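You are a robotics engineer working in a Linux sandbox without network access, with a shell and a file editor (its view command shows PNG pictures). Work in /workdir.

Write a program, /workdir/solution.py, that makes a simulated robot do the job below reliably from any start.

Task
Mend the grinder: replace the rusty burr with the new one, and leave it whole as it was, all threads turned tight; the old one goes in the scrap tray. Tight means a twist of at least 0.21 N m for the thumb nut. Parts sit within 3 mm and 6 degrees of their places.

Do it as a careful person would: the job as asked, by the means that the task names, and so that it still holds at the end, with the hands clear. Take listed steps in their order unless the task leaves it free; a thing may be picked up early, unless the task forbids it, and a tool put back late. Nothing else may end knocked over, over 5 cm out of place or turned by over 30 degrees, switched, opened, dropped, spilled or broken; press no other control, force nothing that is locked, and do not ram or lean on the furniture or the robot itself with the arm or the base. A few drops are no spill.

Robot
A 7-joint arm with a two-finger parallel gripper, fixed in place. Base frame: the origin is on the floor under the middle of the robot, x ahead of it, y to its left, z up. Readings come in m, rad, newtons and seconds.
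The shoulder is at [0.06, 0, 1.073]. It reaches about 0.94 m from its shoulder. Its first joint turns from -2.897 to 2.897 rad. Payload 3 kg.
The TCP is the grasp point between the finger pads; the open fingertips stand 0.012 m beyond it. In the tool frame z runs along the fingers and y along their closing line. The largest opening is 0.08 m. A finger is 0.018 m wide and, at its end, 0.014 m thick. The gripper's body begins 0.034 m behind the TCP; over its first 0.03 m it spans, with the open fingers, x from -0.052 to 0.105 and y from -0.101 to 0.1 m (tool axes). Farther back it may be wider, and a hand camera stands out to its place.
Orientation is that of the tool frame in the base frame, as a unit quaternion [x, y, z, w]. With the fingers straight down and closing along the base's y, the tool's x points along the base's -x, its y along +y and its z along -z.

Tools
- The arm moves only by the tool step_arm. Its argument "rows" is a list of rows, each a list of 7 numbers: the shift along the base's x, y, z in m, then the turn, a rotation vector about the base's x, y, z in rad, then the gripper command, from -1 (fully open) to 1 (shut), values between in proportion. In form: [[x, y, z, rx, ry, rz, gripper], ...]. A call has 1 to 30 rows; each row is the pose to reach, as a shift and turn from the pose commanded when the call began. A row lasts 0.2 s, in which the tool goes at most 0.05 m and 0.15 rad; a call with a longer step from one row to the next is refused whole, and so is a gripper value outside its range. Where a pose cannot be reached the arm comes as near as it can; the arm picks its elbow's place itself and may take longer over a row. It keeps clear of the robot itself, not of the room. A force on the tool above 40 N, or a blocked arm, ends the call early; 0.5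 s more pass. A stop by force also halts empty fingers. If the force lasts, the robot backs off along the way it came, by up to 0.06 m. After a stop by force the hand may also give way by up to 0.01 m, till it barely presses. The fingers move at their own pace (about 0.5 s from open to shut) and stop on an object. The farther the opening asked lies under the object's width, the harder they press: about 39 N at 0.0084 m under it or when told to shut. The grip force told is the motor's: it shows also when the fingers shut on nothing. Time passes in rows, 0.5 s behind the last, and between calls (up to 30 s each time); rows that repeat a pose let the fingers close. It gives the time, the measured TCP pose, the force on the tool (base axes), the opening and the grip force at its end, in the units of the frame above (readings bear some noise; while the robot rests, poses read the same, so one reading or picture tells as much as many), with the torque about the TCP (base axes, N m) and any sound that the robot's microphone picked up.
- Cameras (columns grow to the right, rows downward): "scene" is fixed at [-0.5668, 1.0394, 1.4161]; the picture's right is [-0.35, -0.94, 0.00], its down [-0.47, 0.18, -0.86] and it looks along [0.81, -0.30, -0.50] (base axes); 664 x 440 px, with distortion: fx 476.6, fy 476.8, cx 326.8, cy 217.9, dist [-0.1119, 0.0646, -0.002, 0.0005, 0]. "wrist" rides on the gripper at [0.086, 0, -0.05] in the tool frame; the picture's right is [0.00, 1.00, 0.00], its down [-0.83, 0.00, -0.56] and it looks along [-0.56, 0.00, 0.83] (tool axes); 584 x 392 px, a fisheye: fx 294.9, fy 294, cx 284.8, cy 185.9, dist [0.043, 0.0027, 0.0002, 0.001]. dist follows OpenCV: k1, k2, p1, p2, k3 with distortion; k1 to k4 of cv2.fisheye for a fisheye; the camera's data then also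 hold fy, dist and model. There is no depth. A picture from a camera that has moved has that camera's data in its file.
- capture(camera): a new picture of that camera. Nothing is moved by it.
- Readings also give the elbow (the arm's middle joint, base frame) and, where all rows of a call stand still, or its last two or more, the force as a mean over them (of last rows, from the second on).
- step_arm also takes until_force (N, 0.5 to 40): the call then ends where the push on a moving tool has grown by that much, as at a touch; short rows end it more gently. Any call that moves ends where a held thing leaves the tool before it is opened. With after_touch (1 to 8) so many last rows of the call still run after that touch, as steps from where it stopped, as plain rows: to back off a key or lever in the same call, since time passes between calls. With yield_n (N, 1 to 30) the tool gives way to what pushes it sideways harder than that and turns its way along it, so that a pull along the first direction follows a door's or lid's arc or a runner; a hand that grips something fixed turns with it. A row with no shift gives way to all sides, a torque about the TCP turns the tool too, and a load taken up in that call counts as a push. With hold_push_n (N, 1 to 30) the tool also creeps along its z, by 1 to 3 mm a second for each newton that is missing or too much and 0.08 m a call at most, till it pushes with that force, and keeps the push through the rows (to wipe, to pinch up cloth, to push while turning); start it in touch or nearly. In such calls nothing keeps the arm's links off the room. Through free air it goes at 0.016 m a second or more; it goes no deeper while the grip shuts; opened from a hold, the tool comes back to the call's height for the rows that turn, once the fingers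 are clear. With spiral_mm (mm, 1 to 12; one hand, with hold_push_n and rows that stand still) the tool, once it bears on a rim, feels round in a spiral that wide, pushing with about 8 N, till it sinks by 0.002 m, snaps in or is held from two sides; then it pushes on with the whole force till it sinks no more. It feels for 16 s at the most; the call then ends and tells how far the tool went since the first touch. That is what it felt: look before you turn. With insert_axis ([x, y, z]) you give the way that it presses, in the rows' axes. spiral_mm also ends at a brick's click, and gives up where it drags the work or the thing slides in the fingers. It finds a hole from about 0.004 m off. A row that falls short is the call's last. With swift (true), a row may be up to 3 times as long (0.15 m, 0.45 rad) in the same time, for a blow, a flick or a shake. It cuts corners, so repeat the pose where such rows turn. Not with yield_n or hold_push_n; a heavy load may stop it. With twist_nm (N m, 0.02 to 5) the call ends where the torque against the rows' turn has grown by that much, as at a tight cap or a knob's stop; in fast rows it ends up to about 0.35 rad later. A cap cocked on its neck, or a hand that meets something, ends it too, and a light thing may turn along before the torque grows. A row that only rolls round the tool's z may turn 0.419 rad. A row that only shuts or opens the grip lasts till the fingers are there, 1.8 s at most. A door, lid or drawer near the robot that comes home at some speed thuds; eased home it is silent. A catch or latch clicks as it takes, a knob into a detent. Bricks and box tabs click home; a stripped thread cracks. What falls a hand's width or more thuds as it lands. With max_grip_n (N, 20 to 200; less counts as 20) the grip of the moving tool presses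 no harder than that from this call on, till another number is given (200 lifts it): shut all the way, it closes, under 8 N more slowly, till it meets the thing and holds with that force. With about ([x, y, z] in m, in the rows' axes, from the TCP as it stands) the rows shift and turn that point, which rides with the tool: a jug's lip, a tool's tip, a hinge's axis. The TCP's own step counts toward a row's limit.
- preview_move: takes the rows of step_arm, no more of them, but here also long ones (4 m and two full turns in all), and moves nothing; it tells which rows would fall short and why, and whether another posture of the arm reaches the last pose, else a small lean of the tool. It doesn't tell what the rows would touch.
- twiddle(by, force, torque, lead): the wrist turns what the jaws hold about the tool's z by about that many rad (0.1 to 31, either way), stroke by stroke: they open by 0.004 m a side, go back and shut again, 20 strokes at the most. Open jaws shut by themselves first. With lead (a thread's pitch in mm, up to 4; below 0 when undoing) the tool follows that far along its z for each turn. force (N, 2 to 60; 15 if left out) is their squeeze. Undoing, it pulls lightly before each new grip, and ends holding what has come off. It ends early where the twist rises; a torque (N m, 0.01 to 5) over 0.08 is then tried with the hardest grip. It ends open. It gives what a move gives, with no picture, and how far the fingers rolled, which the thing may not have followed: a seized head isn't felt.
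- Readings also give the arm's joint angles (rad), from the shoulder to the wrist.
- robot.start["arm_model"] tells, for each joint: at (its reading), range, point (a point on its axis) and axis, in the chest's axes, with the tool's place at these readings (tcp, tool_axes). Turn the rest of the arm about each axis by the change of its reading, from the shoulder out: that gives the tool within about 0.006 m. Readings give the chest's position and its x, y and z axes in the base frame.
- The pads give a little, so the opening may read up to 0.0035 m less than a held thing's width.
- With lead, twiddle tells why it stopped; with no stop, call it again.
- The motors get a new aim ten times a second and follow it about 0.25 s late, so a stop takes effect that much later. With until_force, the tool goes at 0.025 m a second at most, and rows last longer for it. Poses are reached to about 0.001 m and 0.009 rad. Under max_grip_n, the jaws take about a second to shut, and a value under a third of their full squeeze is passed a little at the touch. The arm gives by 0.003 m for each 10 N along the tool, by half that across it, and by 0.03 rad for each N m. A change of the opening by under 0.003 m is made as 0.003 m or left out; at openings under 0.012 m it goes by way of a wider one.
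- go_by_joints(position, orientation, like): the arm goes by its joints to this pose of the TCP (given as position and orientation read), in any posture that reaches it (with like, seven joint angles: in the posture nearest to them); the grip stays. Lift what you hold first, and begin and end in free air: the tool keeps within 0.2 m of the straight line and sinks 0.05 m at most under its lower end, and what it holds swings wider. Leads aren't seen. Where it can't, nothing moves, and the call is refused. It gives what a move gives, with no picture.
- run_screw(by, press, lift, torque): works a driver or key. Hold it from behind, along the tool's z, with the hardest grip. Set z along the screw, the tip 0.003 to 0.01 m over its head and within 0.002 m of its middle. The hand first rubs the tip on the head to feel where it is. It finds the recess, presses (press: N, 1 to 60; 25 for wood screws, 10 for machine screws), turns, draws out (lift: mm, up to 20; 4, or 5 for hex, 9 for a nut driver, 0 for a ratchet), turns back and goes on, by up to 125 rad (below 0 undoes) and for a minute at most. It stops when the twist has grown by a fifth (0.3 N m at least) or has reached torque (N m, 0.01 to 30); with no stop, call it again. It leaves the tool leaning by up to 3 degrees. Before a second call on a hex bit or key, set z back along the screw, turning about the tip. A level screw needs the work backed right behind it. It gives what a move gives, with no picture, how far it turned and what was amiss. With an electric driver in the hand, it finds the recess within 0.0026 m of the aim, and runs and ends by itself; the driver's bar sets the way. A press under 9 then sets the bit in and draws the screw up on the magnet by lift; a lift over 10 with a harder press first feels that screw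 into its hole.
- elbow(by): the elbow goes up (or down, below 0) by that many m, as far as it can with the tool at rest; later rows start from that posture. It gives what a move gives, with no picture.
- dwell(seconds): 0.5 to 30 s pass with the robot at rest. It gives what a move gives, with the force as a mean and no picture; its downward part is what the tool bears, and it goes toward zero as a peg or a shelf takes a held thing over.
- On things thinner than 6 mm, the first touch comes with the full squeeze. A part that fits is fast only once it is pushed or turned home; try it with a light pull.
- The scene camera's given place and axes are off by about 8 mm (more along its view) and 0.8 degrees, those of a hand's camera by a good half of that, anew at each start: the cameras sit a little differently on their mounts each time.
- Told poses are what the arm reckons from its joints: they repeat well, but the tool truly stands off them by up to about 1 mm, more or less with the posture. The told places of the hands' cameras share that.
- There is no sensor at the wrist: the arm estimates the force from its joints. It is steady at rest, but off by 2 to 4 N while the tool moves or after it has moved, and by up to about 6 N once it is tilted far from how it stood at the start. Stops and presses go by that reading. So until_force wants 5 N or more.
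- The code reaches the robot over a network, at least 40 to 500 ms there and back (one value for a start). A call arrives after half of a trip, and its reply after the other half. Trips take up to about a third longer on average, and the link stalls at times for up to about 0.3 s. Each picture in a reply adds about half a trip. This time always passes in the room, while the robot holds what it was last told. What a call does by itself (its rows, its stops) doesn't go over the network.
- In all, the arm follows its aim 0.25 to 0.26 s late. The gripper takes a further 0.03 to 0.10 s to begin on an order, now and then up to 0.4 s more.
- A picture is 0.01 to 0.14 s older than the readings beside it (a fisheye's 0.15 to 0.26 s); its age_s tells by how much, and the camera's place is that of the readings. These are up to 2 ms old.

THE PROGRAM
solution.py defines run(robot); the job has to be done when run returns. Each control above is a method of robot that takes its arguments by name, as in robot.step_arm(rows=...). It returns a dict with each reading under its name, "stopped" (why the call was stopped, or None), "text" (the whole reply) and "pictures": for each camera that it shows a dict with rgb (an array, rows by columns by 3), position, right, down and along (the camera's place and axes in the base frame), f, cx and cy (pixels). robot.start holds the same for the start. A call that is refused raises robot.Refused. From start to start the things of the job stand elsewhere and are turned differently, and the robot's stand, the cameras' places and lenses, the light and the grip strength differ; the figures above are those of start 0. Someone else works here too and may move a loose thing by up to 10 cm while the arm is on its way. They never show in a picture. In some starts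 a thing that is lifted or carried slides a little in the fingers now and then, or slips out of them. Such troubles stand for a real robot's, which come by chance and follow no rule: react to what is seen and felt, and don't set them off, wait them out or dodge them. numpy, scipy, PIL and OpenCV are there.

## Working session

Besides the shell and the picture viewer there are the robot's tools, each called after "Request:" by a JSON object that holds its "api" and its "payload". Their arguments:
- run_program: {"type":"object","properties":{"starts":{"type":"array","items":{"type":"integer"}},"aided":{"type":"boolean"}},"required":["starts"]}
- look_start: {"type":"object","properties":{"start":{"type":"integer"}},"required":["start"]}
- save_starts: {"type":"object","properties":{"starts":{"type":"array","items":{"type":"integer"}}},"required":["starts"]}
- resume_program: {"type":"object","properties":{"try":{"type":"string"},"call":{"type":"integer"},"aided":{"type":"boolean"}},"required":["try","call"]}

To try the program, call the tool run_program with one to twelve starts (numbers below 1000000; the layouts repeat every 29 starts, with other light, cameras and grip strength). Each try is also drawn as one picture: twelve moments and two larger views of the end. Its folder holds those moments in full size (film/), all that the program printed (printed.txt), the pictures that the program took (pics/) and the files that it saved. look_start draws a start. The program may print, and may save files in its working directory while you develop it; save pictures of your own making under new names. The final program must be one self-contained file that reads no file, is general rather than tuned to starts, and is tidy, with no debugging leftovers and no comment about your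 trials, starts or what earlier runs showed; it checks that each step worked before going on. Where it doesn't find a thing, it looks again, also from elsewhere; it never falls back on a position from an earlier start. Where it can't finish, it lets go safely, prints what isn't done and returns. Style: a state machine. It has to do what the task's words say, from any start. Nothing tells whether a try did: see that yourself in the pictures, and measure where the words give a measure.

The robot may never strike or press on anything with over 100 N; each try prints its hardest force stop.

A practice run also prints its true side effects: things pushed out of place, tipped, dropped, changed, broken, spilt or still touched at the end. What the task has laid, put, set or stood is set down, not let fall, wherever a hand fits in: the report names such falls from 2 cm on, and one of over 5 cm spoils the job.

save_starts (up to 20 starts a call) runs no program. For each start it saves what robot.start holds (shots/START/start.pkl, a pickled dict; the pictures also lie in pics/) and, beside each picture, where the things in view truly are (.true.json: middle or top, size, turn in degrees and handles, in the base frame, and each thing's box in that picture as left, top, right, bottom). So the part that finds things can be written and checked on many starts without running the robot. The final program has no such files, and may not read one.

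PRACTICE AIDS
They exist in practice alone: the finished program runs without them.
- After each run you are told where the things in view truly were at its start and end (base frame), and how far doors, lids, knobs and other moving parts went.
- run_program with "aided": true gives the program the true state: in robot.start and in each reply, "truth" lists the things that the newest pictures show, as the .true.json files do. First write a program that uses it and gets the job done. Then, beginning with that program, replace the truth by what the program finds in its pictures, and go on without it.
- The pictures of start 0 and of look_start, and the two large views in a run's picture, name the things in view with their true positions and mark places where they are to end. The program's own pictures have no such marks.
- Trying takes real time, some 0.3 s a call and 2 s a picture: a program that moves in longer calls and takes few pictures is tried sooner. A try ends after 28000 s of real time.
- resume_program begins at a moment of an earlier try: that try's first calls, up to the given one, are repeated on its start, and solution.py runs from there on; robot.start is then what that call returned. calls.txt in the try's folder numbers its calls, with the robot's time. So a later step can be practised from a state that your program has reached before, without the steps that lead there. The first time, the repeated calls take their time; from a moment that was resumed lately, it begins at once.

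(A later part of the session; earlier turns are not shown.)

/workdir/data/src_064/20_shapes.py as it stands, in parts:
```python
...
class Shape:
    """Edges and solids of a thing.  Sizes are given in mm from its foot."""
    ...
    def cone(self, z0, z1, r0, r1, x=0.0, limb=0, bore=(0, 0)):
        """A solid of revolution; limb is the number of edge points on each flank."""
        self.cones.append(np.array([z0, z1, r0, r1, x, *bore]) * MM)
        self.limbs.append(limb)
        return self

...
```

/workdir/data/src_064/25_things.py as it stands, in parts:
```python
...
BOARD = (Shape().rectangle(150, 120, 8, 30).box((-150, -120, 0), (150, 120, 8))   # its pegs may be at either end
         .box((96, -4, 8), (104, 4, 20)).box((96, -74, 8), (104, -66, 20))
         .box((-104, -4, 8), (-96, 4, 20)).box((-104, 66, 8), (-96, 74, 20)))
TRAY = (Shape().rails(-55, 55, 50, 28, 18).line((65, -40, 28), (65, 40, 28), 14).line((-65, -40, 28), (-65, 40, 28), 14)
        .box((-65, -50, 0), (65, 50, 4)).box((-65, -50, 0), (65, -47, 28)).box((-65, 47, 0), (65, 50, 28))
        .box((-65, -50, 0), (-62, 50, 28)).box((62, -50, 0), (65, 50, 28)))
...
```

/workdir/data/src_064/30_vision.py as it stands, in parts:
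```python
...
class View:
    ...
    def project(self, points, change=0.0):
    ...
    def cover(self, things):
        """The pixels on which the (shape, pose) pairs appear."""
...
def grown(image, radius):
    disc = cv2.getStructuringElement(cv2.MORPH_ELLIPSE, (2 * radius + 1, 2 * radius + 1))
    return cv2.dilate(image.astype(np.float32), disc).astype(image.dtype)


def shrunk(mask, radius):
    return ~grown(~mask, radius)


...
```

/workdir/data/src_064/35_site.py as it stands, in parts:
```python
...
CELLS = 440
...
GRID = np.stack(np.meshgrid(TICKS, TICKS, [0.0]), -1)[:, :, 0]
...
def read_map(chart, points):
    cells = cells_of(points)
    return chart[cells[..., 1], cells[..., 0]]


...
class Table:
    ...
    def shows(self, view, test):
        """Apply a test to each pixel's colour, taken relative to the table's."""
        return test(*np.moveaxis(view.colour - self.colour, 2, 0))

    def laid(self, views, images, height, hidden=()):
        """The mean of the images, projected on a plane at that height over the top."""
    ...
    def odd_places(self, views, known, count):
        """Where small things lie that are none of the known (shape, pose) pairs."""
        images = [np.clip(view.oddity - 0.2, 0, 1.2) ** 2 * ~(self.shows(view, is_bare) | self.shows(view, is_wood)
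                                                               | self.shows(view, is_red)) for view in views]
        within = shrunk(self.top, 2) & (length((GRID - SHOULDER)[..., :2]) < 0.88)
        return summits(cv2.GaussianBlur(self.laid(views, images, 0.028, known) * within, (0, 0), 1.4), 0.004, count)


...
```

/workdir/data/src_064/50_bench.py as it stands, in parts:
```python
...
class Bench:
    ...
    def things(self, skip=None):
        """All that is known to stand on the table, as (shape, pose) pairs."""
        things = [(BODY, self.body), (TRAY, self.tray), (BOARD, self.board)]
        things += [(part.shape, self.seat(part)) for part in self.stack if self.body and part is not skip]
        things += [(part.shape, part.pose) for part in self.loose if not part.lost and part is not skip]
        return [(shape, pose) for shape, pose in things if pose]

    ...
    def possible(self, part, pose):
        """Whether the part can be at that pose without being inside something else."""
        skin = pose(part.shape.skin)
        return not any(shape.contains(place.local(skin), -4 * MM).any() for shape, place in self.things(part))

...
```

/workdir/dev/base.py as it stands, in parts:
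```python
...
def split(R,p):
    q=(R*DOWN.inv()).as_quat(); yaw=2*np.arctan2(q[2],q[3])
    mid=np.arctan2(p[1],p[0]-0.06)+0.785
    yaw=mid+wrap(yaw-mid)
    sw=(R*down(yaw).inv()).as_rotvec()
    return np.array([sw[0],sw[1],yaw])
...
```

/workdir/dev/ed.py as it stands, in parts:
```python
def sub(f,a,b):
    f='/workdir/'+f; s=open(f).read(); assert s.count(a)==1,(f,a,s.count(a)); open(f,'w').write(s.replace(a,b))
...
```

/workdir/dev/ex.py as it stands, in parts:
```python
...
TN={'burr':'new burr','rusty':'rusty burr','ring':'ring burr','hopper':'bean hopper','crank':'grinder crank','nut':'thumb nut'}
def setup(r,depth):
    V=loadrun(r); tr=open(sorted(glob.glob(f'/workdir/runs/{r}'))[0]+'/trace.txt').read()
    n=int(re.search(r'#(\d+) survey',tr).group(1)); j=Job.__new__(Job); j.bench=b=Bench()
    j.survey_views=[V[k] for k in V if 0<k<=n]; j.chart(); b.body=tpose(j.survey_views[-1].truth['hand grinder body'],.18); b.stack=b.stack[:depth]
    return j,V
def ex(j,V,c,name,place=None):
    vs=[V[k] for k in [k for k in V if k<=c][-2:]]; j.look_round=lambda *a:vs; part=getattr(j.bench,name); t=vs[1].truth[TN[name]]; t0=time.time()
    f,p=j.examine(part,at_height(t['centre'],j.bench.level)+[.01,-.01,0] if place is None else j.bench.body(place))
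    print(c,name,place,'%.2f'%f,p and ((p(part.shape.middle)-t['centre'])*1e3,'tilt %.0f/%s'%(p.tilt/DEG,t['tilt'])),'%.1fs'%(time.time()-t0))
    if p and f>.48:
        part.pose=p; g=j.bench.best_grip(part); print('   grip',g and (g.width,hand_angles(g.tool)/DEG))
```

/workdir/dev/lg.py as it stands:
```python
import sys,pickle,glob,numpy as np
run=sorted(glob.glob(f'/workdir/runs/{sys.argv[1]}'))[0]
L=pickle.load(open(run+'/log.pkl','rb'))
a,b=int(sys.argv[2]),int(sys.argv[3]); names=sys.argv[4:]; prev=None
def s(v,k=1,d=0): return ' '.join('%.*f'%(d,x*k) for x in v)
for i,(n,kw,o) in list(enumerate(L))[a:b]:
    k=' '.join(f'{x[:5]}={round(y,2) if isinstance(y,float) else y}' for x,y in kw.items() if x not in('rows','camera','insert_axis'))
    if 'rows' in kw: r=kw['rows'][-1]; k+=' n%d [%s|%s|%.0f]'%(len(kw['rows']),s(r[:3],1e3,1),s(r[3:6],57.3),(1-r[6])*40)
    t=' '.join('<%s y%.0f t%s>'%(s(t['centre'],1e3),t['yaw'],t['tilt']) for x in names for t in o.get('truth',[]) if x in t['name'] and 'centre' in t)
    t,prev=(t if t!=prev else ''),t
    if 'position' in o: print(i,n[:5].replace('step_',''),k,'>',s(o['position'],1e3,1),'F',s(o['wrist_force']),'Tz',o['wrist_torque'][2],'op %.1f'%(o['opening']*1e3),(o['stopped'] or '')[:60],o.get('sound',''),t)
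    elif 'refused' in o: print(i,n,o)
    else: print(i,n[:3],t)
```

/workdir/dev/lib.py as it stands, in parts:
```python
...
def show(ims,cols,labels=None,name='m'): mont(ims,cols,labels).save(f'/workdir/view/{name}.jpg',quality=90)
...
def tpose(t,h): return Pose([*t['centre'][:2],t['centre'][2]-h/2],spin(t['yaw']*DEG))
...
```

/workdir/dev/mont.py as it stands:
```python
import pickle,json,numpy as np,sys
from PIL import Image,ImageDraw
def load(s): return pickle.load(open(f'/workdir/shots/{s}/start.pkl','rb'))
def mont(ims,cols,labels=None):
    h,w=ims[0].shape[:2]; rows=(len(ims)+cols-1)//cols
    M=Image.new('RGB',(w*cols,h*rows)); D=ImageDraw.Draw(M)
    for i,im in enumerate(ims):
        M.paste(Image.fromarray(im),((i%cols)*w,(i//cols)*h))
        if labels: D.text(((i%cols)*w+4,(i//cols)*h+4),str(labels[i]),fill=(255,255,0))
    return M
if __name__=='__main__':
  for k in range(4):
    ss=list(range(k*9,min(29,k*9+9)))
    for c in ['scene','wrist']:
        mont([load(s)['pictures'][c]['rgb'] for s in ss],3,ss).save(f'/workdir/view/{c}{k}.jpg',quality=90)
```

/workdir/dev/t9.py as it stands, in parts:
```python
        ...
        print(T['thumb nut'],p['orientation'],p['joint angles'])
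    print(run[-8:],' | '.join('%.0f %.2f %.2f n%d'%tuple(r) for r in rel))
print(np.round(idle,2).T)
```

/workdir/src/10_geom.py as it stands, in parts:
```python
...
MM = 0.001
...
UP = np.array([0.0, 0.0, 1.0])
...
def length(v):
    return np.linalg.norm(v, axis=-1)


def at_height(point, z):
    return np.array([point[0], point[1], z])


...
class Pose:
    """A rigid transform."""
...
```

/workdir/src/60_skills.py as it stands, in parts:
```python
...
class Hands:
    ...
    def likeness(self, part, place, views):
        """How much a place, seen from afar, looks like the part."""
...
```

```bash
cd /workdir && cat src/35_site.py; sed -n 1,150p src/30_vision.py; sed -n 182,224p src/30_vision.py; ls dev
```

```text
# ------------------------------------------------------------------- table

CELL = 0.005
CELLS = 440
TICKS = (np.arange(CELLS) - CELLS / 2) * CELL
GRID = np.stack(np.meshgrid(TICKS, TICKS, [0.0]), -1)[:, :, 0]


def cells_of(points):
    return np.clip(np.round(points[..., :2] / CELL + CELLS / 2), 0, CELLS - 1).astype(np.int32)


def read_map(chart, points):
    cells = cells_of(points)
    return chart[cells[..., 1], cells[..., 0]]


def largest_patch(mask):
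    labels, count = ndimage.label(mask)
    return labels == np.bincount(labels.ravel())[1:].argmax() + 1 if count else mask


def summits(chart, least, count):
    """The places of a map's highest local maxima."""
    peak = (chart >= grown(chart, 5)) & (chart > least)
    return list(GRID[peak][np.argsort(-chart[peak])[:count]])


def filled_hull(cells):
    return cv2.fillConvexPoly(np.zeros((CELLS, CELLS), np.uint8), cv2.convexHull(cells), 1) > 0


class Table:
    """Maps of the table top, laid out from pictures."""

    def __init__(self, views, level):
        self.level = level
        pixels = np.vstack([view.colour[view.clear][::7] for view in views])
        grey = (length(pixels[:, :2]) < 0.3) & (np.abs(pixels[:, 2] - 4.8) < 0.55)
        if grey.sum() < 500:
            raise Trouble("the table is not in sight")
        self.colour = np.median(pixels[grey], 0)
        self.bare = self.laid(views, [self.shows(view, is_bare) for view in views], 0.0) > 0.3
        self.top = filled_hull(cells_of(GRID[grown(largest_patch(shrunk(self.bare, 4)), 3)]))
        covered = self.laid(views, [~self.shows(view, is_bare) for view in views], 0.0) > 0.7
        self.clutter = grown(shrunk(grown(covered & shrunk(self.top, 3), 2), 7), 5)

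    def shows(self, view, test):
        """Apply a test to each pixel's colour, taken relative to the table's."""
        return test(*np.moveaxis(view.colour - self.colour, 2, 0))

    def laid(self, views, images, height, hidden=()):
        """The mean of the images, projected on a plane at that height over the top."""
        total, weight = np.zeros((CELLS, CELLS)), np.full((CELLS, CELLS), 1e-3)
        plane = GRID + UP * (self.level + height)
        for view, image in zip(views, images):
            pixels = view.project(plane)
            clear = view.clear & ~grown(view.cover(hidden), 3)
            share = view.shows(pixels) * sample(clear.astype(np.float32), pixels) / length(plane - view.camera().p) ** 3
            total += share * sample(image.astype(np.float32), pixels)
            weight += share
        return (total / weight).astype(np.float32)

    def dark_places(self, views):
        """Where something as dark and as big as the grinder stands."""
        dark = self.laid(views, [self.shows(view, is_dark) for view in views], 0.05)
        return summits(cv2.GaussianBlur(dark * self.top, (0, 0), 6), 0.15, 4)

    def oblong(self, views, test, height):
        """The pose of the largest patch whose colour passes the test; x runs along its longer side."""
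        chart = self.laid(views, [self.shows(view, test) for view in views], height)
        patch = largest_patch(shrunk((chart > 0.45) & self.top, 2))
        if patch.sum() < 40:
            return None
        corners = cv2.boxPoints(cv2.minAreaRect(GRID[patch][:, :2].astype(np.float32)))
        side = max(corners[1] - corners[0], corners[2] - corners[1], key=length)
        return Pose([*corners.mean(0), self.level], spin(np.arctan2(side[1], side[0])))

    def odd_places(self, views, known, count):
        """Where small things lie that are none of the known (shape, pose) pairs."""
        images = [np.clip(view.oddity - 0.2, 0, 1.2) ** 2 * ~(self.shows(view, is_bare) | self.shows(view, is_wood)
                                                               | self.shows(view, is_red)) for view in views]
        within = shrunk(self.top, 2) & (length((GRID - SHOULDER)[..., :2]) < 0.88)
        return summits(cv2.GaussianBlur(self.laid(views, images, 0.028, known) * within, (0, 0), 1.4), 0.004, count)


def is_bare(red, blue, light):
    return (np.hypot(red, blue) < 0.15) & (light > -0.4) & (light < 0.45)


def is_dark(red, _, light):
    return (light < -0.4) & (red < 0.6)


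def is_red(red, blue, _):
    return (red > 0.88) & (blue > -0.45)


def is_wood(red, blue, light):
    return (red > 0.05) & (red < 0.55) & (blue < -0.2) & (blue > -0.75) & (light > -0.15)


def is_brass(red, blue, _):
    return (red > 0.1) & (blue < -0.7)


def is_rust(red, blue, _):
    return (red > 0.4) & (red < 0.95) & (blue < -0.15) & (blue > -0.65)


def is_steel(red, blue, _):
    return (red < 0.45) & (blue > -0.7)

# ------------------------------------------------------------------ vision

class Mount:
    """How a camera's true place differs from the told one: shift (3) and turn (3)."""

    def __init__(self):
        self.error = np.zeros(6)


class View:
    """A picture with its camera; hand lists the (shape, pose) pairs that ride in front of it."""

    def __init__(self, picture, mount, hand):
        self.rgb = np.asarray(picture["rgb"])[..., :3].astype(np.float32)
        axes = np.array([picture["right"], picture["down"], picture["along"]], float).T
        self.told = Pose(picture["position"], Rot.from_matrix(axes))
        self.focal = np.array([picture["f"], picture.get("fy", picture["f"])])
        self.centre = np.array([picture["cx"], picture["cy"]])
        self.dist = np.r_[picture.get("dist", []), np.zeros(5)]
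        self.fisheye = picture.get("model") == "fisheye"
        self.mount, self.hand = mount, hand
        soft = cv2.GaussianBlur(self.rgb, (0, 0), 0.7)
        self.dx = cv2.Scharr(soft, cv2.CV_32F, 1, 0) / 32
        self.dy = cv2.Scharr(soft, cv2.CV_32F, 0, 1) / 32
        self.level = cv2.GaussianBlur(self.rgb.mean(2), (0, 0), 2.0)

    def camera(self, change=0.0):
        return self.told.changed(self.mount.error + change)

    def project(self, points, change=0.0):
        q, k = self.camera(change).local(points), self.dist
        if self.fisheye:
            r = np.maximum(np.hypot(q[..., 0], q[..., 1]), 1e-9)
            t = np.arctan2(r, q[..., 2])
            s = t * t
            flat = q[..., :2] * (t * (1 + s * (k[0] + s * (k[1] + s * (k[2] + s * k[3])))) / r)[..., None]
        else:
            depth = np.maximum(q[..., 2], 1e-3)
            x, y = q[..., 0] / depth, q[..., 1] / depth
            s = np.minimum(x * x + y * y, 1.5)
            gain = 1 + s * (k[0] + s * (k[1] + s * k[4]))
            flat = np.stack([x * gain + 2 * k[2] * x * y + k[3] * (s + 2 * x * x),
                             y * gain + k[2] * (s + 2 * y * y) + 2 * k[3] * x * y], -1)
        return flat * self.focal + self.centre

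    def shows(self, pixels, border=4):
        size = np.array(self.rgb.shape[1::-1])
        return ((pixels > border) & (pixels < size - 1 - border)).all(-1)

    def sees(self, point):
        pixel = self.project(point)
        return self.shows(pixel, 25) and self.clear[int(pixel[1]), int(pixel[0])]

    def cover(self, things):
        """The pixels on which the (shape, pose) pairs appear."""
        mask = np.zeros(self.level.shape, np.uint8)
        for shape, pose in things:
            for cloud in shape.solids:
                points = pose(cloud)
                points = points[self.camera().local(points)[:, 2] > 0.015]
                if len(points):
                    cv2.fillConvexPoly(mask, cv2.convexHull(self.project(points).astype(np.int32)), 1)
        return mask > 0

    @cached_property
    def clear(self):
        """The pixels that the hand does not hide."""
        return ~grown(self.cover(self.hand), 14)

    @cached_property
    def colour(self):
        """Logarithms of red over green, of blue over green and of the brightness."""
        soft = cv2.GaussianBlur(self.rgb, (0, 0), 1.0) + 8
        return np.log(np.dstack([soft[..., 0] / soft[..., 1], soft[..., 2] / soft[..., 1], soft.mean(2)]))

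    @cached_property
    def oddity(self):
        """How much each pixel differs from its wider surroundings."""
        around = cv2.medianBlur(self.rgb.astype(np.uint8), 61).astype(np.float32)
        return np.abs(np.log((cv2.GaussianBlur(self.rgb, (0, 0), 1.0) + 15) / (around + 15))).max(2)

    def edge_points(self, shape, pose, others=()):
        """Visible outline points of a shape, with their pixels and normals."""
        camera = self.camera()
        points, tangents = shape.outline(pose.local(camera.p))
        world = pose(points)
        sight = camera.p - world
        far = length(sight)[:, None]
        steps = np.minimum(np.r_[2:70:2, 70:150:5] * MM, far - 0.025)
        rays = world[:, None] + (sight / far)[:, None] * steps[..., None]
        hidden = shape.contains(pose.local(rays), -0.4 * MM).any(1)
        for other, place in [*others, *self.hand]:
            hidden |= other.contains(place.local(rays), 0.8 * MM).any(1)
        pixels = self.project(world)
        way = self.project(pose(points + tangents * 1e-4)) - pixels
        normals = way[:, ::-1] * [1, -1] / np.maximum(length(way), 1e-9)[:, None]
        keep = ~hidden & self.shows(pixels)
        return points[keep], pixels[keep], normals[keep]

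    def contrast(self, pixels, normals):
        """Strength of the edges across the normals; 1 is a faint edge."""
        across = (sample(self.dx, pixels) * normals[..., :1] + sample(self.dy, pixels) * normals[..., 1:])
        return length(across) / (1.5 + 0.035 * sample(self.level, pixels))

    @cached_property
    def edge_maps(self):
        """For each of twelve directions, how surely an edge lies at or beside a pixel."""
        xx, xy, yy = ((a * b).sum(2) for a, b in ((self.dx, self.dx), (self.dx, self.dy), (self.dy, self.dy)))
        maps = []
        for angle in np.arange(12) * np.pi / 12:
            c, s = float(np.cos(angle)), float(np.sin(angle))
            power = np.maximum(c * c * xx + 2 * c * s * xy + s * s * yy, 0)
            strength = np.sqrt(power) / (1.5 + 0.035 * self.level)
            sure = np.clip((strength - 0.6) / (strength + 0.8), 0, 1) * (power / (xx + yy + 1e-3)) ** 4
            sure = 0.3 * sure + 0.7 * cv2.dilate(sure, np.ones((3, 3), np.uint8))
            sure[[0, -1]] = sure[:, [0, -1]] = 0
            maps.append(sure * 255)
        return np.array(maps, np.uint8)

    def nearest_edges(self, pixels, normals, reach):
        """Offset and strength of the best edge along each normal."""
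        offsets = np.arange(-reach - 1, reach + 1.01, 0.5)
        profile = self.contrast(pixels[:, None] + normals[:, None] * offsets[:, None], normals[:, None])
        left, mid, right = profile[:, :-4], profile[:, 2:-2], profile[:, 4:]
        peak = (mid >= profile[:, 1:-3]) & (mid > profile[:, 3:-1])
        worth = peak * np.sqrt(mid) * np.exp(-0.7 * (offsets[2:-2] / reach) ** 2)
        rows, best = np.arange(len(pixels)), worth.argmax(1)
        a, b, c = left[rows, best], mid[rows, best], right[rows, best]
        fine = np.clip(0.5 * (c - a) / np.maximum(2 * b - a - c, 1e-6), -0.6, 0.6)
        return offsets[2:-2][best] + fine, b * peak[rows, best]


def sample(image, pixels):
    grid = np.clip(pixels, -9, 9999).astype(np.float32)
    return cv2.remap(image, grid[..., 0], grid[..., 1], cv2.INTER_LINEAR, borderMode=cv2.BORDER_REPLICATE)


def grown(image, radius):
    disc = cv2.getStructuringElement(cv2.MORPH_ELLIPSE, (2 * radius + 1, 2 * radius + 1))
    return cv2.dilate(image.astype(np.float32), disc).astype(image.dtype)


def shrunk(mask, radius):
    return ~grown(~mask, radius)


def nearest_views(views, point, count):
    return sorted((view for view in views if view.sees(point)), key=lambda view: length(view.told.p - point))[:count]


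def adjust(views, matches, base, state, slack, scale, pivot=0 * UP):
    """Robust least squares over a pose's change (6) and the camera mount's (6)."""
    def misses(x):
        pose = base.changed(x, pivot)
        return np.concatenate([((view.project(pose(m[0]), x[6:]) - m[1]) * m[2]).sum(1)
                               for view, m in zip(views, matches)])

    free = np.flatnonzero(slack)
    trust = np.concatenate([m[3] for m in matches])
    miss = misses(state)
    slopes = np.array([misses(state + 1e-5 * np.eye(12)[i]) - miss for i in free]).T / 1e-5 * slack[free]
    step = np.zeros(len(free))
    for width in (3 * scale, 2 * scale, scale, scale, scale):
        weight = 2 * trust / (1 + ((miss + slopes @ step) / width) ** 2) ** 2
        step = -np.linalg.solve(slopes.T * weight @ slopes + np.eye(len(free)),
                                slopes.T @ (weight * miss) + state[free] / slack[free])
    state = state.copy()
    state[free] += step * slack[free]
    return state


def agreement(matches):
    """The share of the outline that lies on edges; a short outline counts for less."""
    return sum((m[3] * (np.abs(m[4]) < 0.9)).sum() for m in matches) / sum(len(m[3]) + 12 for m in matches)


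def refine(views, shape, guess, slack, others=(), pivot=None, reaches=(4, 2.5, 1.5, 1.5)):
    """Fit a pose to the edges; slack is how far each of its six numbers may go.  Gives (agreement, pose)."""
    state, pose, slack = np.zeros(12), guess, np.r_[slack, np.zeros(6)]
    pivot = shape.middle if pivot is None else pivot
    for reach in reaches:
        matches = [match_edges(view, shape, pose, reach, others) for view in views]
        state = adjust(views, matches, guess, state, slack, reach / 2, pivot)
        pose = guess.changed(state, pivot)
    return agreement([match_edges(view, shape, pose, 1.5, others) for view in views]), pose


def best_fit(fits):
    """The best (agreement, pose) pair; the pose is None if there is none."""
    return max([*fits, (0.0, None)], key=lambda pair: pair[0])


def locate(views, shape, guesses, span, slack, others=(), keep=2):
base.py
ck.py
e1.py
e10.py
e11.py
e12.py
e13.py
e14.py
e15.py
e16.py
e17.py
e18.py
e19.py
e2.py
e20.py
e3.py
e4.py
e5.py
e6.py
e7.py
e8.py
e9.py
e90.py
e91.py
ed.py
ex.py
fk.py
lay.py
lg.py
lib.py
lv.py
mast.py
mast2.py
mast3.py
mc.py
mont.py
put.py
rec.py
res.py
seen.py
slips.py
st.py
sum.py
sv.py
t1.py
t10.py
t11.py
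t12.py
t13.py
t2.py
t3.py
t4.py
t5.py
t6.py
t7.py
t8.py
t9.py
trace.py
tw.py
x.py
```

```bash
cd /workdir && python3 - <<'E'
import pickle,numpy as np,cv2
L=pickle.load(open('runs/069_start146/log.pkl','rb'))
ims=[]
for i in range(233,276):
    if L[i][0]=='capture':
        im=np.ascontiguousarray(L[i][2]['pictures']['wrist']['rgb'][...,::-1]); cv2.putText(im,str(i),(5,20),0,.7,(0,0,255),2); ims.append(im)
print(len(ims))
ims=ims[:9]
cv2.imwrite('view/a.jpg',np.vstack([np.hstack(ims[k:k+3]) for k in (0,3,6)]))
E
```

```text
11
```

View /workdir/view/a.jpg

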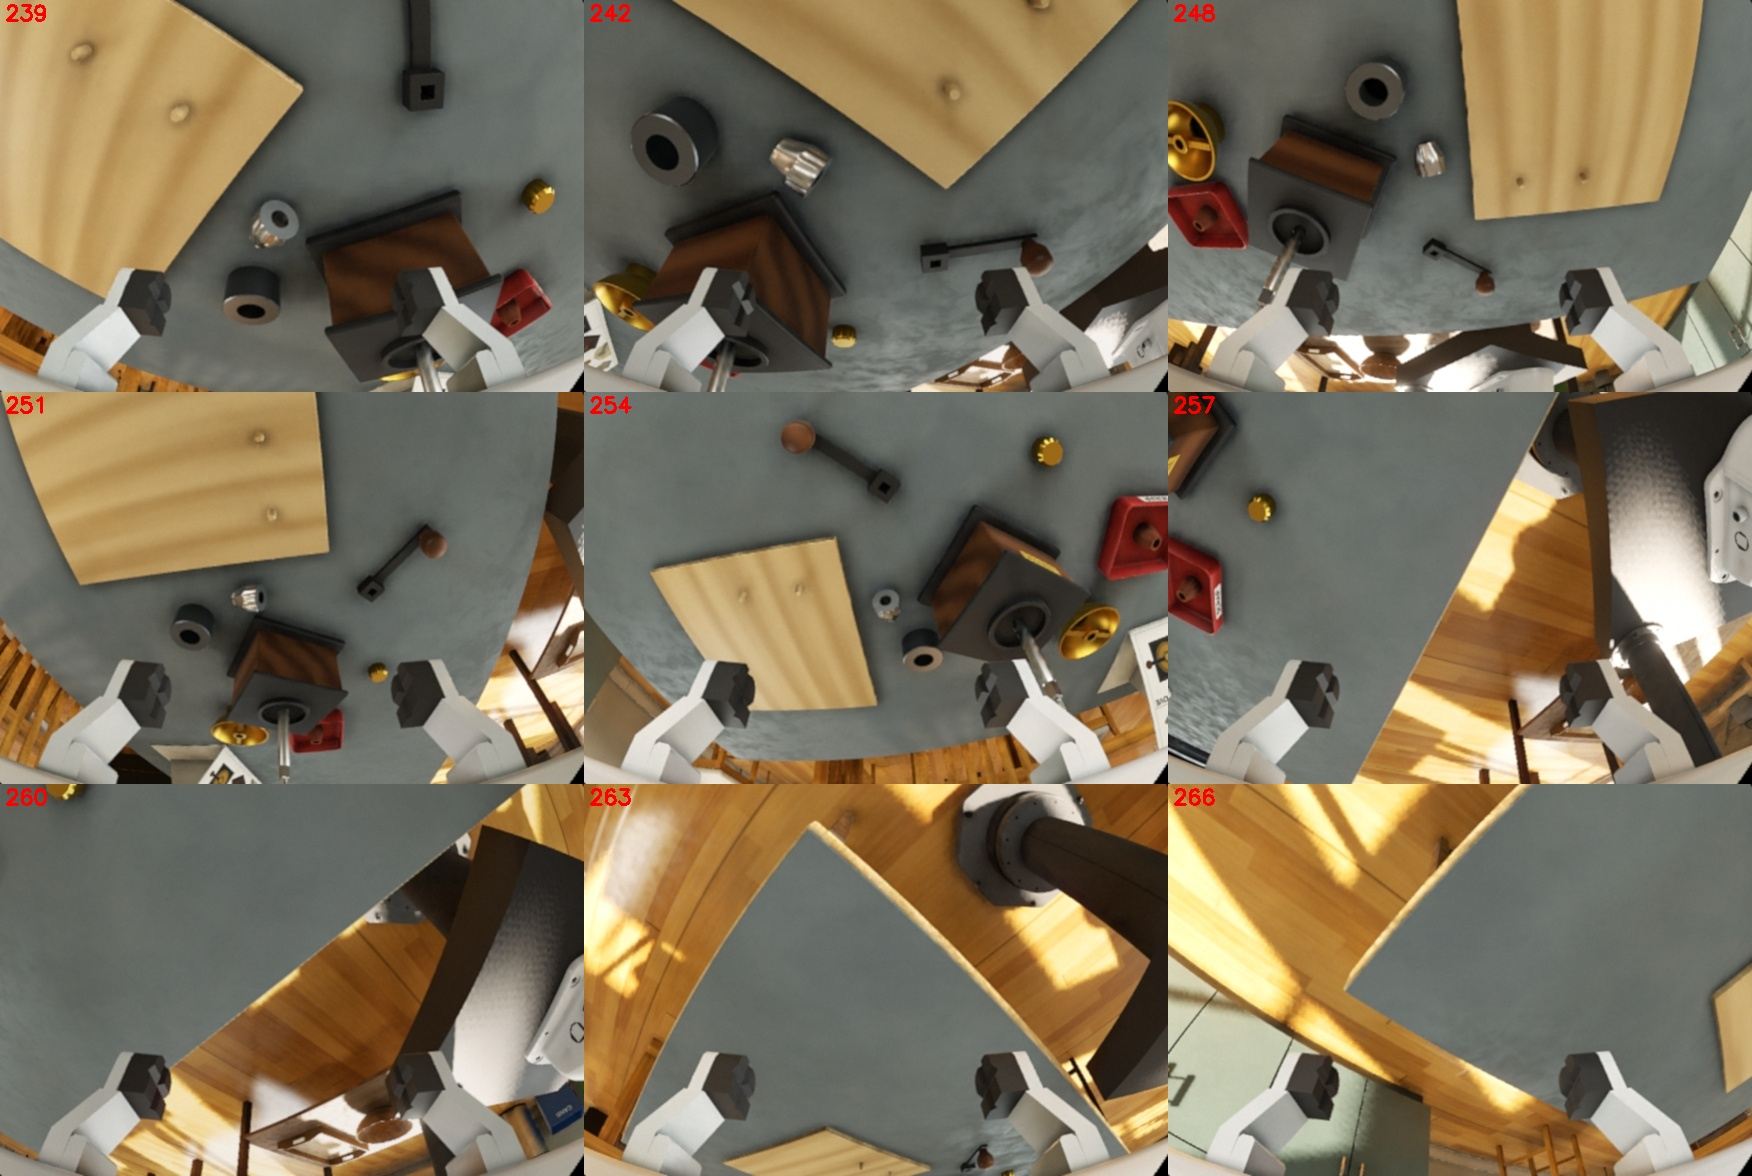

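```bash
cd /workdir && for f in lib ex lv res sv; do echo "--- $f"; head -c 2200 dev/$f.py; done; nproc; ls runs/*/log.pkl | wc -l; du -sh runs
```

```text
--- lib
import glob,pickle,sys,time
sys.path.insert(0,'/workdir/dev')
from mont import mont
for f in sorted(glob.glob('/workdir/src/*.py')): exec(compile(open(f).read(),f,'exec'))
np.set_printoptions(precision=2,suppress=True,linewidth=170)
def loadshots(f,mount=None):
    S=pickle.load(open(f,'rb')); mount=mount or Mount(); V=[]
    for s in S:
        w=s['pic']['model']=='fisheye'
        v=View(s['pic'],mount if w else Mount(),[(hand_shape(s['op']),Pose(s['p'],Rot.from_quat(s['q'])))] if w else []); v.tag=s['tag']; v.truth=s.get('truth'); v.s=s; V.append(v)
    return V,mount
def overlay(v,items,size=480,half=None,centre=None,gamma=0.75):
    px=np.vstack([v.edge_points(s,p,[x for x in items if x[0] is not s])[1] for s,p in items])
    if centre is None: c=(px.max(0)+px.min(0))/2 if len(px) else np.array([292,196.])
    else: c=v.project(np.array(centre))
    half=half or (np.ptp(px,axis=0).max()/2+10 if len(px) else 196); k=size/2/half
    M=np.array([[k,0,size/2-k*c[0]],[0,k,size/2-k*c[1]]])
    im=cv2.warpAffine((255*(v.rgb/255)**gamma).astype(np.uint8),M,(size,size),flags=cv2.INTER_CUBIC)
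    for u in px*k+M[:,2]: cv2.circle(im,(int(u[0]*4),int(u[1]*4)),5,(0,255,255),-1,cv2.LINE_AA,2)
    return im
def show(ims,cols,labels=None,name='m'): mont(ims,cols,labels).save(f'/workdir/view/{name}.jpg',quality=90)
class Lazy(dict):
    def __getitem__(s,i):
        x=dict.__getitem__(s,i)
        if isinstance(x,tuple): v=View(*x[:3]); v.truth=x[3]; s[i]=x=v
        return x
def loadlog(f,mount=None):
    if not f.endswith('.pkl'): f=sorted(glob.glob(f'/workdir/runs/{f}'))[0]+'/log.pkl'
    L=pickle.load(open(f,'rb')); mount=mount or Mount(); V=Lazy(); T={}; last=None
    for i,(n,kw,o) in enumerate(L):
        if 'position' in o: last=o
        for x in o.get('truth') or []: T[x['name']]=x
        p=(o.get('pictures') or {}).get('wrist')
        if p:
            V[i]=(p,mount,[(hand_shape(last['opening']),Pose(last['position'],Rot.from_quat(last['orientation'])))],dict(T))
    return V,mount,T
def tpose(t,h): return Pose([*t['centre'][:2],t['centre'][2]-h/2],spin(t['yaw']*DEG))
import re
def loadrun(run):
    V,m,T=loadlog(run)
    m.error=np.array(re.search(r'mount \[(--- ex
# ex.py : offline examine on logged views
exec(open('/workdir/dev/lib.py').read())
TN={'burr':'new burr','rusty':'rusty burr','ring':'ring burr','hopper':'bean hopper','crank':'grinder crank','nut':'thumb nut'}
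def setup(r,depth):
    V=loadrun(r); tr=open(sorted(glob.glob(f'/workdir/runs/{r}'))[0]+'/trace.txt').read()
    n=int(re.search(r'#(\d+) survey',tr).group(1)); j=Job.__new__(Job); j.bench=b=Bench()
    j.survey_views=[V[k] for k in V if 0<k<=n]; j.chart(); b.body=tpose(j.survey_views[-1].truth['hand grinder body'],.18); b.stack=b.stack[:depth]
    return j,V
def ex(j,V,c,name,place=None):
    vs=[V[k] for k in [k for k in V if k<=c][-2:]]; j.look_round=lambda *a:vs; part=getattr(j.bench,name); t=vs[1].truth[TN[name]]; t0=time.time()
    f,p=j.examine(part,at_height(t['centre'],j.bench.level)+[.01,-.01,0] if place is None else j.bench.body(place))
    print(c,name,place,'%.2f'%f,p and ((p(part.shape.middle)-t['centre'])*1e3,'tilt %.0f/%s'%(p.tilt/DEG,t['tilt'])),'%.1fs'%(time.time()-t0))
    if p and f>.48:
        part.pose=p; g=j.bench.best_grip(part); print('   grip',g and (g.width,hand_angles(g.tool)/DEG))
--- lv
import sys,pickle,glob,cv2,numpy as np
sys.path.insert(0,'/workdir/dev')
from mont import mont
run=sorted(glob.glob(f'/workdir/runs/{sys.argv[1]}'))[0]
L=pickle.load(open(run+'/log.pkl','rb'))
sc=float(sys.argv[2]); cols=int(sys.argv[3])
idx=[i for i in eval(sys.argv[4]) if i<len(L) and L[i][2].get('pictures')]
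crop=eval(sys.argv[5]) if len(sys.argv)>5 else (0,0,584,392)
ims=[cv2.resize(cv2.resize(list(L[i][2]['pictures'].values())[-1]['rgb'],(584,392))[crop[1]:crop[3],crop[0]:crop[2]],None,fx=sc,fy=sc,interpolation=cv2.INTER_CUBIC if sc>1 else cv2.INTER_AREA) for i in idx]
mont(ims,cols,idx).save('/workdir/view/m.jpg',quality=90)
--- res
# res.py RUN CALL lostname : dev build that takes up an earlier try at that call
import sys,glob,re,pickle,os,numpy as np
run=sorted(glob.glob('/workdir/runs/'+sys.argv[1]))[0]; call=int(sys.argv[2]); lost=sys.argv[3:]
tr=open(run+'/trace.txt').read(); L=pickle.load(open(run+'/log.pkl','rb')); T={}
for _,_,o in L[:call+1]:
    for x in o.get('truth') or []: T[x['name']]=x
m=re.search(r'calibrate \S+ \[(.*?)\] (\S+) .*mount \[(.*)\]',tr); top=float(re.search(r'feel_nut_top (\S+)',tr).group(1))
f=lambda s:[float(x)*1e-3 for x in s.split()]
b=np.array(f(m.group(1))); S={}
for n,(tn,h) in {'new burr':('new burr',.015),'rusty burr':('rusty burr',.015),'ring burr':('ring burr',.016),'hopper':('bean hopper',.024),'crank':('grinder crank',.019),'thumb nut':('thumb nut',.009)}.items():
    t=T.get(tn)
    if t is None: continue
    y=np.radians(t['yaw']); p=np.array(t['centre'])-[0,0,h]-(n=='crank')*.043*np.array([np.cos(y),np.sin(y),0])
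    if n in lost or np.linalg.norm((p-b)[:2])>.02: S[n]=([float(v) for v in p],float(y),n in lost)
os.system('/workdir/mk.sh dev')
open('/workdir/solution.py','a').write(f'''
_init=Job.__init__
def _resumed(s,robot):
    _init(s,robot); b=s.bench
    s.arm.mount.error=np.array({f(m.group(3))}); s.nut_top={top}; b.level=s.nut_top-NUT_TOP
    b.body=Pose({b.tolist()},spin({m.group(2)}*DEG)); b.loose=[]; s.arm.grip=1-s.arm.opening/.04
    for part in [b.rusty]+b.order:
        x={S}.get(part.name)
        if x:
            if part in b.stack: b.stack.remove(part)
            part.pose,part.lost=Pose(x[0],spin(x[1])),x[2]; b.loose.append(part)
        elif part is b.burr: b.stack.insert(0,part)
    s.arm.lift(b.level+.28)
Job.__init__=_resumed
''')
print(S)
--- sv
import sys,pickle,glob,cv2
sys.path.insert(0,'/workdir/dev')
from mont import mont
run=glob.glob(f'/workdir/runs/{sys.argv[1]}*')[0]
S=pickle.load(open(run+'/shots.pkl','rb'))
sc=float(sys.argv[2]); cols=int(sys.argv[3])
idx=eval(sys.argv[4]) if len(sys.argv)>4 else range(len(S))
crop=eval(sys.argv[5]) if len(sys.argv)>5 else (0,0,584,392)
ims=[cv2.resize(cv2.resize(S[i]['pic']['rgb'],(584,392))[crop[1]:crop[3],crop[0]:crop[2]],None,fx=sc,fy=sc,interpolation=cv2.INTER_CUBIC) for i in idx]
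mont(ims,cols,[f"{i} {S[i]['tag']}" for i in idx]).save('/workdir/view/m.jpg',quality=92)
2
129
8.6G	runs
```

```bash
cd /workdir && tail -c 500 dev/lib.py; python3 dev/lg.py 069_start146 226 243 "new burr" | cut -c1-170; cat > dev/t14.py <<'E'
exec(open('/workdir/dev/ex.py').read())
j,V=setup('069_start146',0); b=j.bench
T=V[254].truth
for n,h in (('rusty',.03),('ring',.032),('hopper',.048),('crank',.038),('nut',.018)):
    p=getattr(b,n); p.pose=tpose(T[TN[n]],h); b.loose.append(p)
b.crank.pose=b.crank.pose*Pose([-.043,0,0])
true=np.array(T['new burr']['centre'])
for views in ([V[k] for k in (248,251,254)],[V[k] for k in V if 275<k<=291]):
    pl=b.table.odd_places(views,[t for t in b.things() if t[0] not in (TRAY,BOARD)],20)
    for p in pl: print(p*1e3,'%.0f'%(length((p-true)[:2])*1e3),'%.2f'%j.likeness(b.burr,at_height(p,b.level),views))
    print()
rgb=np.dstack([b.table.laid(j.survey_views,[v.rgb[...,c] for v in j.survey_views],0) for c in range(3)]).astype(np.uint8)
a=rgb.copy(); a[b.table.top&~shrunk(b.table.top,1)]=(255,0,0); c=rgb.copy(); c[b.table.bare]=(0,255,0); c[b.table.clutter]=(255,0,255)
show([cv2.resize(x[120:,80:],None,fx=2.2,fy=2.2) for x in (a,c)],2)
E
python3 dev/t14.py
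```

```text
=(o.get('pictures') or {}).get('wrist')
        if p:
            V[i]=(p,mount,[(hand_shape(last['opening']),Pose(last['position'],Rot.from_quat(last['orientation'])))],dict(T))
    return V,mount,T
def tpose(t,h): return Pose([*t['centre'][:2],t['centre'][2]-h/2],spin(t['yaw']*DEG))
import re
def loadrun(run):
    V,m,T=loadlog(run)
    m.error=np.array(re.search(r'mount \[(.*)\]',open(sorted(glob.glob(f'/workdir/runs/{run}'))[0]+'/trace.txt').read()).group(1).split(),float)*1e-3
    return V
226   n18 [134.4 -134.3 -13.6|-60 59 -97|50] > 414.9 450.7 951.9 F 0 1 -1 Tz 0.48 op 50.0   <412 451 743 y-91 t0>
227   n15 [0.2 -0.3 -145.2|-0 -0 0|50] > 415.3 450.9 807.4 F 1 1 0 Tz 0.54 op 50.0   
228 cap 
229   n3 [-0.7 -0.6 -20.0|-0 0 0|50] > 414.7 449.6 787.3 F 1 1 -0 Tz 0.6 op 50.0   
230   n2 [-0.1 0.4 0.1|0 -0 -0|50] > 414.5 450.6 787.5 F 1 0 -1 Tz 0.63 op 50.0   
231  until=7 n13 [-0.0 -0.0 -35.8|0 0 0|50] > 414.7 450.6 752.1 F 1 -0 -0 Tz 0.34 op 50.0   
232   n2 [0.0 0.0 0.0|0 0 0|18] > 414.7 450.6 752.1 F 0 -0 -0 Tz 0.35 op 28.0   <413 451 743 y-90 t0>
233   n29 [-87.0 120.3 189.1|6 -21 120|18] > 390.6 483.2 802.2 F 1 -0 -2 Tz 0.31 op 18.0 stopped in row 10: the held thing left the tool; the command  <407 525 733 y3 t10
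234   n2 [0.0 0.0 0.0|0 0 0|50] > 390.8 483.0 802.1 F 1 -0 -2 Tz 0.31 op 50.0   
235  until=11 n13 [0.0 0.0 162.6|0 0 0|50] > 390.2 482.6 964.9 F 1 1 -1 Tz 0.49 op 50.0   
236   n2 [0.0 0.0 0.0|0 0 0|80] > 390.2 482.6 964.9 F 1 1 -1 Tz 0.49 op 80.0   
237   n19 [-2.0 -15.5 -126.0|16 -27 62|80] > 388.1 467.7 839.3 F -0 1 -1 Tz 0.25 op 80.0   
238   n3 [0.1 -0.6 -0.4|-0 -0 -0|80] > 388.6 467.0 838.4 F -1 0 -1 Tz 0.31 op 80.0   
239 cap 
240   n15 [20.4 15.4 0.0|-0 0 92|80] > 409.2 482.4 838.0 F 0 -1 -2 Tz 0.53 op 80.0   
241   n3 [-0.2 -0.0 0.9|0 -0 0|80] > 409.0 482.1 839.3 F 0 -0 -3 Tz 0.56 op 80.0   
242 cap 
[120. 315.   0.] 356 0.29
[ 40. 385.   0.] 393 0.61
[290. 165.   0.] 379 0.00
[490.   5.   0.] 527 0.63
[220. 230.   0.] 349 0.47
[415. 520.   0.] 9 0.48
[245. 715.   0.] 250 0.52
[200. 765.   0.] 317 0.24
[175. 640.   0.] 259 0.48
[ 75. 740.   0.] 396 0.58
[  0. 425.   0.] 419 0.51
[550.   5.   0.] 539 0.49
[125. 665.   0.] 315 0.32
[100. 780.   0.] 399 0.00
[640. 120.   0.] 467 0.00
[ 80. 355.   0.] 369 0.36
[815. 290.   0.] 471 0.41
[680. 175.   0.] 444 0.00
[175. 265.   0.] 348 0.22
[475. 535.   0.] 69 0.30

[410. 520.   0.] 6 0.45
[225. 740.   0.] 282 0.30
[ 95. 700.   0.] 358 0.28
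[165. 650.   0.] 272 0.33
[ 75. 750.   0.] 401 0.36
[850. 325.   0.] 486 0.18
[125. 800.   0.] 394 0.33
[330. 745.   0.] 233 0.42
[410. 380.   0.] 145 0.19
[450. 335.   0.] 195 0.17
[550. 255.   0.] 306 0.23
[315. 370.   0.] 180 0.47
```

View /workdir/view/m.jpg

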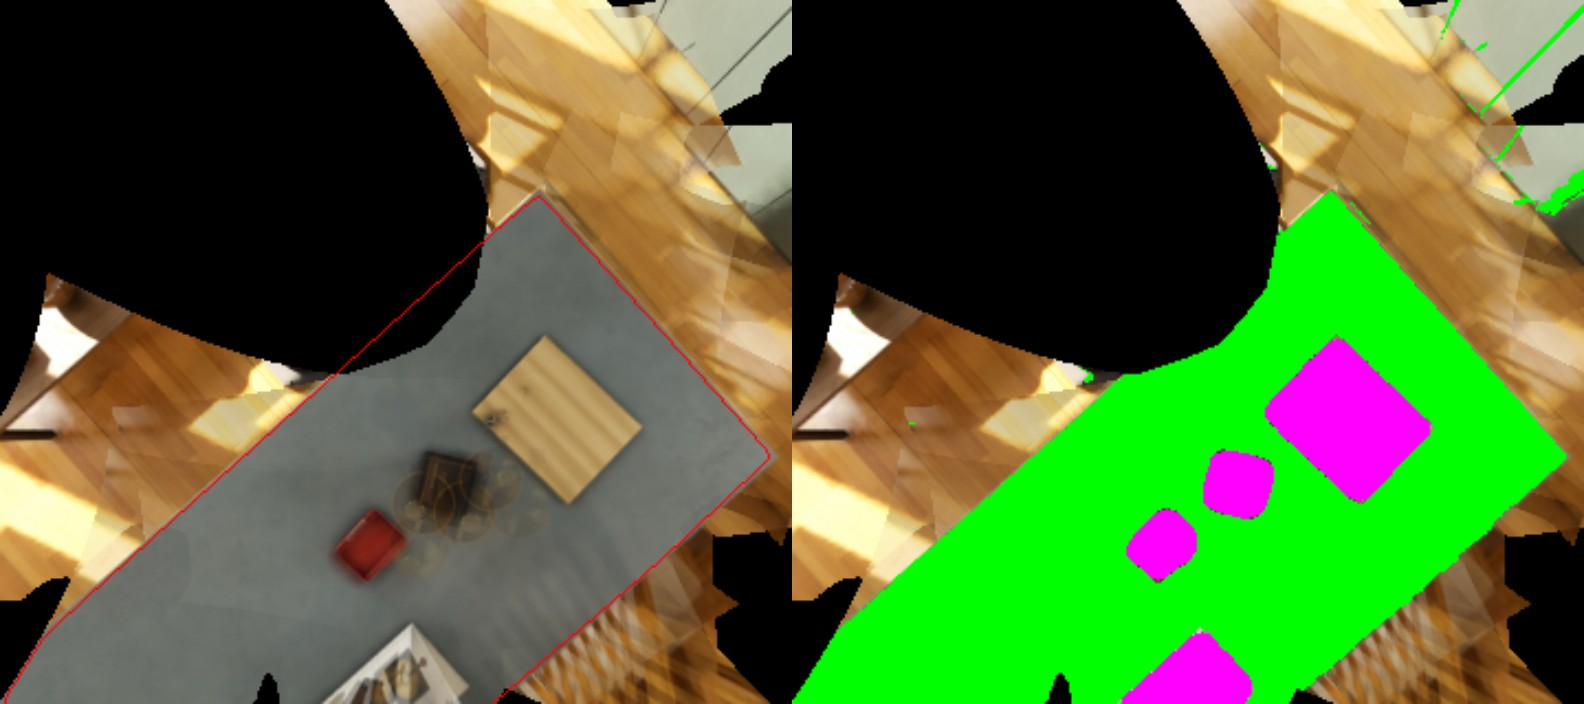

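```bash
cd /workdir && cp -r src data/src_069 && cat > /tmp/e.py <<'E'
import sys; sys.path.insert(0,'/workdir/dev')
from ed import sub
f='src/35_site.py'
sub(f,'''    def laid(self, views, images, height, hidden=()):
        """The mean of the images, projected on a plane at that height over the top."""
        total, weight = np.zeros((CELLS, CELLS)), np.full((CELLS, CELLS), 1e-3)
        plane = GRID + UP * (self.level + height)
        for view, image in zip(views, images):
            pixels = view.project(plane)
            clear = view.clear & ~grown(view.cover(hidden), 3)
''','''    def laid(self, views, images, height, masks=None):
        """The mean of the images within their masks, projected on a plane at that height over the top."""
        total, weight = np.zeros((CELLS, CELLS)), np.full((CELLS, CELLS), 1e-3)
        plane = GRID + UP * (self.level + height)
        for view, image, clear in zip(views, images, masks or [view.clear for view in views]):
            pixels = view.project(plane)
''')
sub(f,'''    def odd_places(self, views, known, count):
        """Where small things lie that are none of the known (shape, pose) pairs."""
        images = [np.clip(view.oddity - 0.2, 0, 1.2) ** 2 * ~(self.shows(view, is_bare) | self.shows(view, is_wood)
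                                                               | self.shows(view, is_red)) for view in views]
''','''    def area(self, view):
        """The pixels that look at the table top."""
        points = GRID[shrunk(self.top, 2)] + UP * self.level
        pixels, mask = view.project(points), np.zeros(view.level.shape, bool)
        columns, rows = pixels[view.shows(pixels, 0)].astype(int).T
        mask[rows, columns] = True
        return shrunk(grown(mask, 10), 10)

    def oddity(self, view):
        """How much each pixel stands out from the table, the board and the tray."""
        usual = self.shows(view, is_bare) | self.shows(view, is_wood) | self.shows(view, is_red)
        return np.clip(view.oddity - 0.2, 0, 1.2) ** 2 * ~usual

    def odd_places(self, views, known, count):
        """Where small things lie that are none of the known (shape, pose) pairs."""
        masks = [view.clear & self.area(view) & ~grown(view.cover(known), 3) for view in views]
        chart = self.laid(views, [self.oddity(view) for view in views], 0.028, masks)
''')
sub(f,'''cv2.GaussianBlur(self.laid(views, images, 0.028, known) * within,''','''cv2.GaussianBlur(chart * within,''')
sub('src/50_bench.py','''        """Whether the part can be at that pose without being inside something else."""
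        skin = pose(part.shape.skin)
        return not any(''','''        """Whether the part can be at that pose: over the table, and not inside something else."""
        skin = pose(part.shape.skin)
        if skin[:, 2].min() < self.level - 6 * MM or not read_map(self.table.top, skin).any():
            return False
        return not any(''')
E
python3 /tmp/e.py; rm -rf dev/__pycache__; sed -i '/^rgb=/,$d' dev/t14.py; python3 dev/t14.py
cat > dev/t15.py <<'E'
# share of odd pixels inside accepted examine poses (approximate cover: a ball of the part's size)
exec(open('/workdir/dev/ex.py').read())
R={'new burr':13,'rusty burr':13,'ring burr':20,'thumb nut':10}
rows=[]
for d in sorted(glob.glob('/workdir/runs/0[3-6]*/trace.txt'))[int(sys.argv[1])::2]:
    tr=open(d).read(); r=d.split('/')[-2]
    E=re.findall(r'#(\d+) examine (\D+?) (\d\.\d\d) \[(.*?)\] tilt (\S+) \| err \[(.*?)\]',tr)
    if not E or 'mount' not in tr or ' survey ' not in tr: continue
    try: j,V=setup(r,0)
    except Exception as e: continue
    for c,name,f,p,tilt,err in E[:25]:
        if name not in R: continue
        p=np.array(p.split(),float)*1e-3; e=length(np.array(err.split(),float))
        vs=[V[k] for k in [k for k in V if k<=int(c)][-2:]]; r_=R[name]; s=[]
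        for v in vs:
            ins=v.cover([(Shape().cone(-r_,r_,r_,r_),Pose(p))])&~v.cover(v.hand)
            s.append((j.bench.table.oddity(v)[ins]>0).mean() if ins.any() else 0)
        print(r,c,name.replace(' ','_'),f,tilt,'%.0f'%e,'%.2f %.2f'%(max(s),min(s)),flush=True)
E
(python3 dev/t15.py 0 > /tmp/a0 & python3 dev/t15.py 1 > /tmp/a1; wait); cat /tmp/a0 /tmp/a1 > /tmp/a; wc -l /tmp/a; echo true; awk '$6<6' /tmp/a | sort -k7 -n | head -12; echo false; awk '$6>25 && $4>0.3' /tmp/a | sort -k7 -n
```

```text
[415. 520.   0.] 9 0.48
[245. 715.   0.] 250 0.52
[200. 765.   0.] 317 0.24
[175. 640.   0.] 259 0.48
[ 75. 740.   0.] 396 0.58
[125. 665.   0.] 315 0.32
[100. 780.   0.] 399 0.00
[475. 535.   0.] 69 0.30
[200. 525.   0.] 207 0.39
[440. 360.   0.] 168 0.15
[335. 735.   0.] 222 0.44
[495. 395.   0.] 157 0.25

[410. 520.   0.] 6 0.45
[225. 740.   0.] 282 0.30
[ 95. 700.   0.] 358 0.28
[165. 650.   0.] 272 0.33
[ 75. 750.   0.] 401 0.36
[125. 800.   0.] 394 0.33
[330. 745.   0.] 233 0.42
[410. 380.   0.] 145 0.19
[450. 335.   0.] 195 0.17
[550. 255.   0.] 306 0.23
[315. 370.   0.] 180 0.47

156 /tmp/a
true
048_start101 48 new_burr 0.66 0.0 1 0.29 0.25
034_start72 51 new_burr 0.63 0.0 0 0.31 0.24
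035_start76 48 new_burr 0.54 0.0 1 0.34 0.33
036_start61 48 new_burr 0.62 0.0 2 0.34 0.25
036_start88 48 new_burr 0.67 0.0 1 0.34 0.33
043_start94 48 new_burr 0.63 0.0 1 0.35 0.25
048_start105 48 new_burr 0.65 0.0 0 0.35 0.31
069_start124 51 new_burr 0.66 0.0 1 0.36 0.35
032_start59 48 new_burr 0.66 0.0 0 0.37 0.34
039_start90 48 new_burr 0.66 0.0 1 0.37 0.31
041_start90 48 new_burr 0.67 0.0 1 0.37 0.33
068_start124 51 new_burr 0.67 0.0 1 0.37 0.37
false
069_start146 266 new_burr 0.52 98.1 534 0.02 0.00
069_start146 297 new_burr 0.38 113.0 547 0.02 0.02
069_start146 336 new_burr 0.41 119.6 517 0.02 0.01
069_start146 387 new_burr 0.40 114.8 513 0.06 0.06
069_start146 432 new_burr 0.54 67.3 525 0.10 0.05
048_start98 250 new_burr 0.35 90.7 422 0.11 0.05
069_start146 260 new_burr 0.37 106.0 419 0.14 0.02
069_start146 360 new_burr 0.32 114.9 494 0.18 0.00
069_start146 366 new_burr 0.31 114.8 495 0.26 0.00
041_start95 156 thumb_nut 0.36 114.6 595 0.30 0.13
069_start146 455 new_burr 0.45 65.5 555 0.32 0.15
042_start93 289 ring_burr 0.38 79.7 158 0.43 0.18
042_start93 429 ring_burr 0.35 89.2 325 0.47 0.43
069_start146 507 new_burr 0.59 56.2 547 0.47 0.32
069_start146 539 new_burr 0.51 64.7 517 0.48 0.47
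069_start146 519 new_burr 0.61 59.1 533 0.54 0.43
069_start146 275 new_burr 0.41 103.8 385 0.60 0.26
041_start95 186 thumb_nut 0.32 28.8 54 0.86 0.83
040_start90 204 thumb_nut 0.32 22.0 58 0.87 0.78
041_start95 174 thumb_nut 0.31 25.2 64 0.88 0.79
040_start89 275 thumb_nut 0.31 22.6 127 0.91 0.44
040_start89 177 thumb_nut 0.41 98.5 39 0.92 0.89
040_start90 274 thumb_nut 0.35 27.8 34 0.92 0.10
039_start89 187 thumb_nut 0.40 81.9 42 0.94 0.91
039_start89 180 thumb_nut 0.37 25.6 34 0.95 0.91
039_start90 185 thumb_nut 0.38 19.2 33 0.95 0.79
040_start90 198 thumb_nut 0.39 24.5 30 0.95 0.85
039_start90 191 thumb_nut 0.32 23.8 62 0.96 0.61
039_start90 197 thumb_nut 0.35 22.3 42 0.96 0.84
041_start95 192 thumb_nut 0.32 25.7 31 0.96 0.87
039_start89 193 thumb_nut 0.36 23.2 32 0.98 0.82
040_start89 196 thumb_nut 0.34 29.6 57 0.98 0.80
039_start89 199 thumb_nut 0.39 92.1 56 0.99 0.84
040_start90 309 thumb_nut 0.39 28.0 37 0.99 0.98
040_start90 315 thumb_nut 0.48 25.5 34 0.99 0.90
040_start90 303 thumb_nut 0.43 19.5 58 1.00 0.89
```

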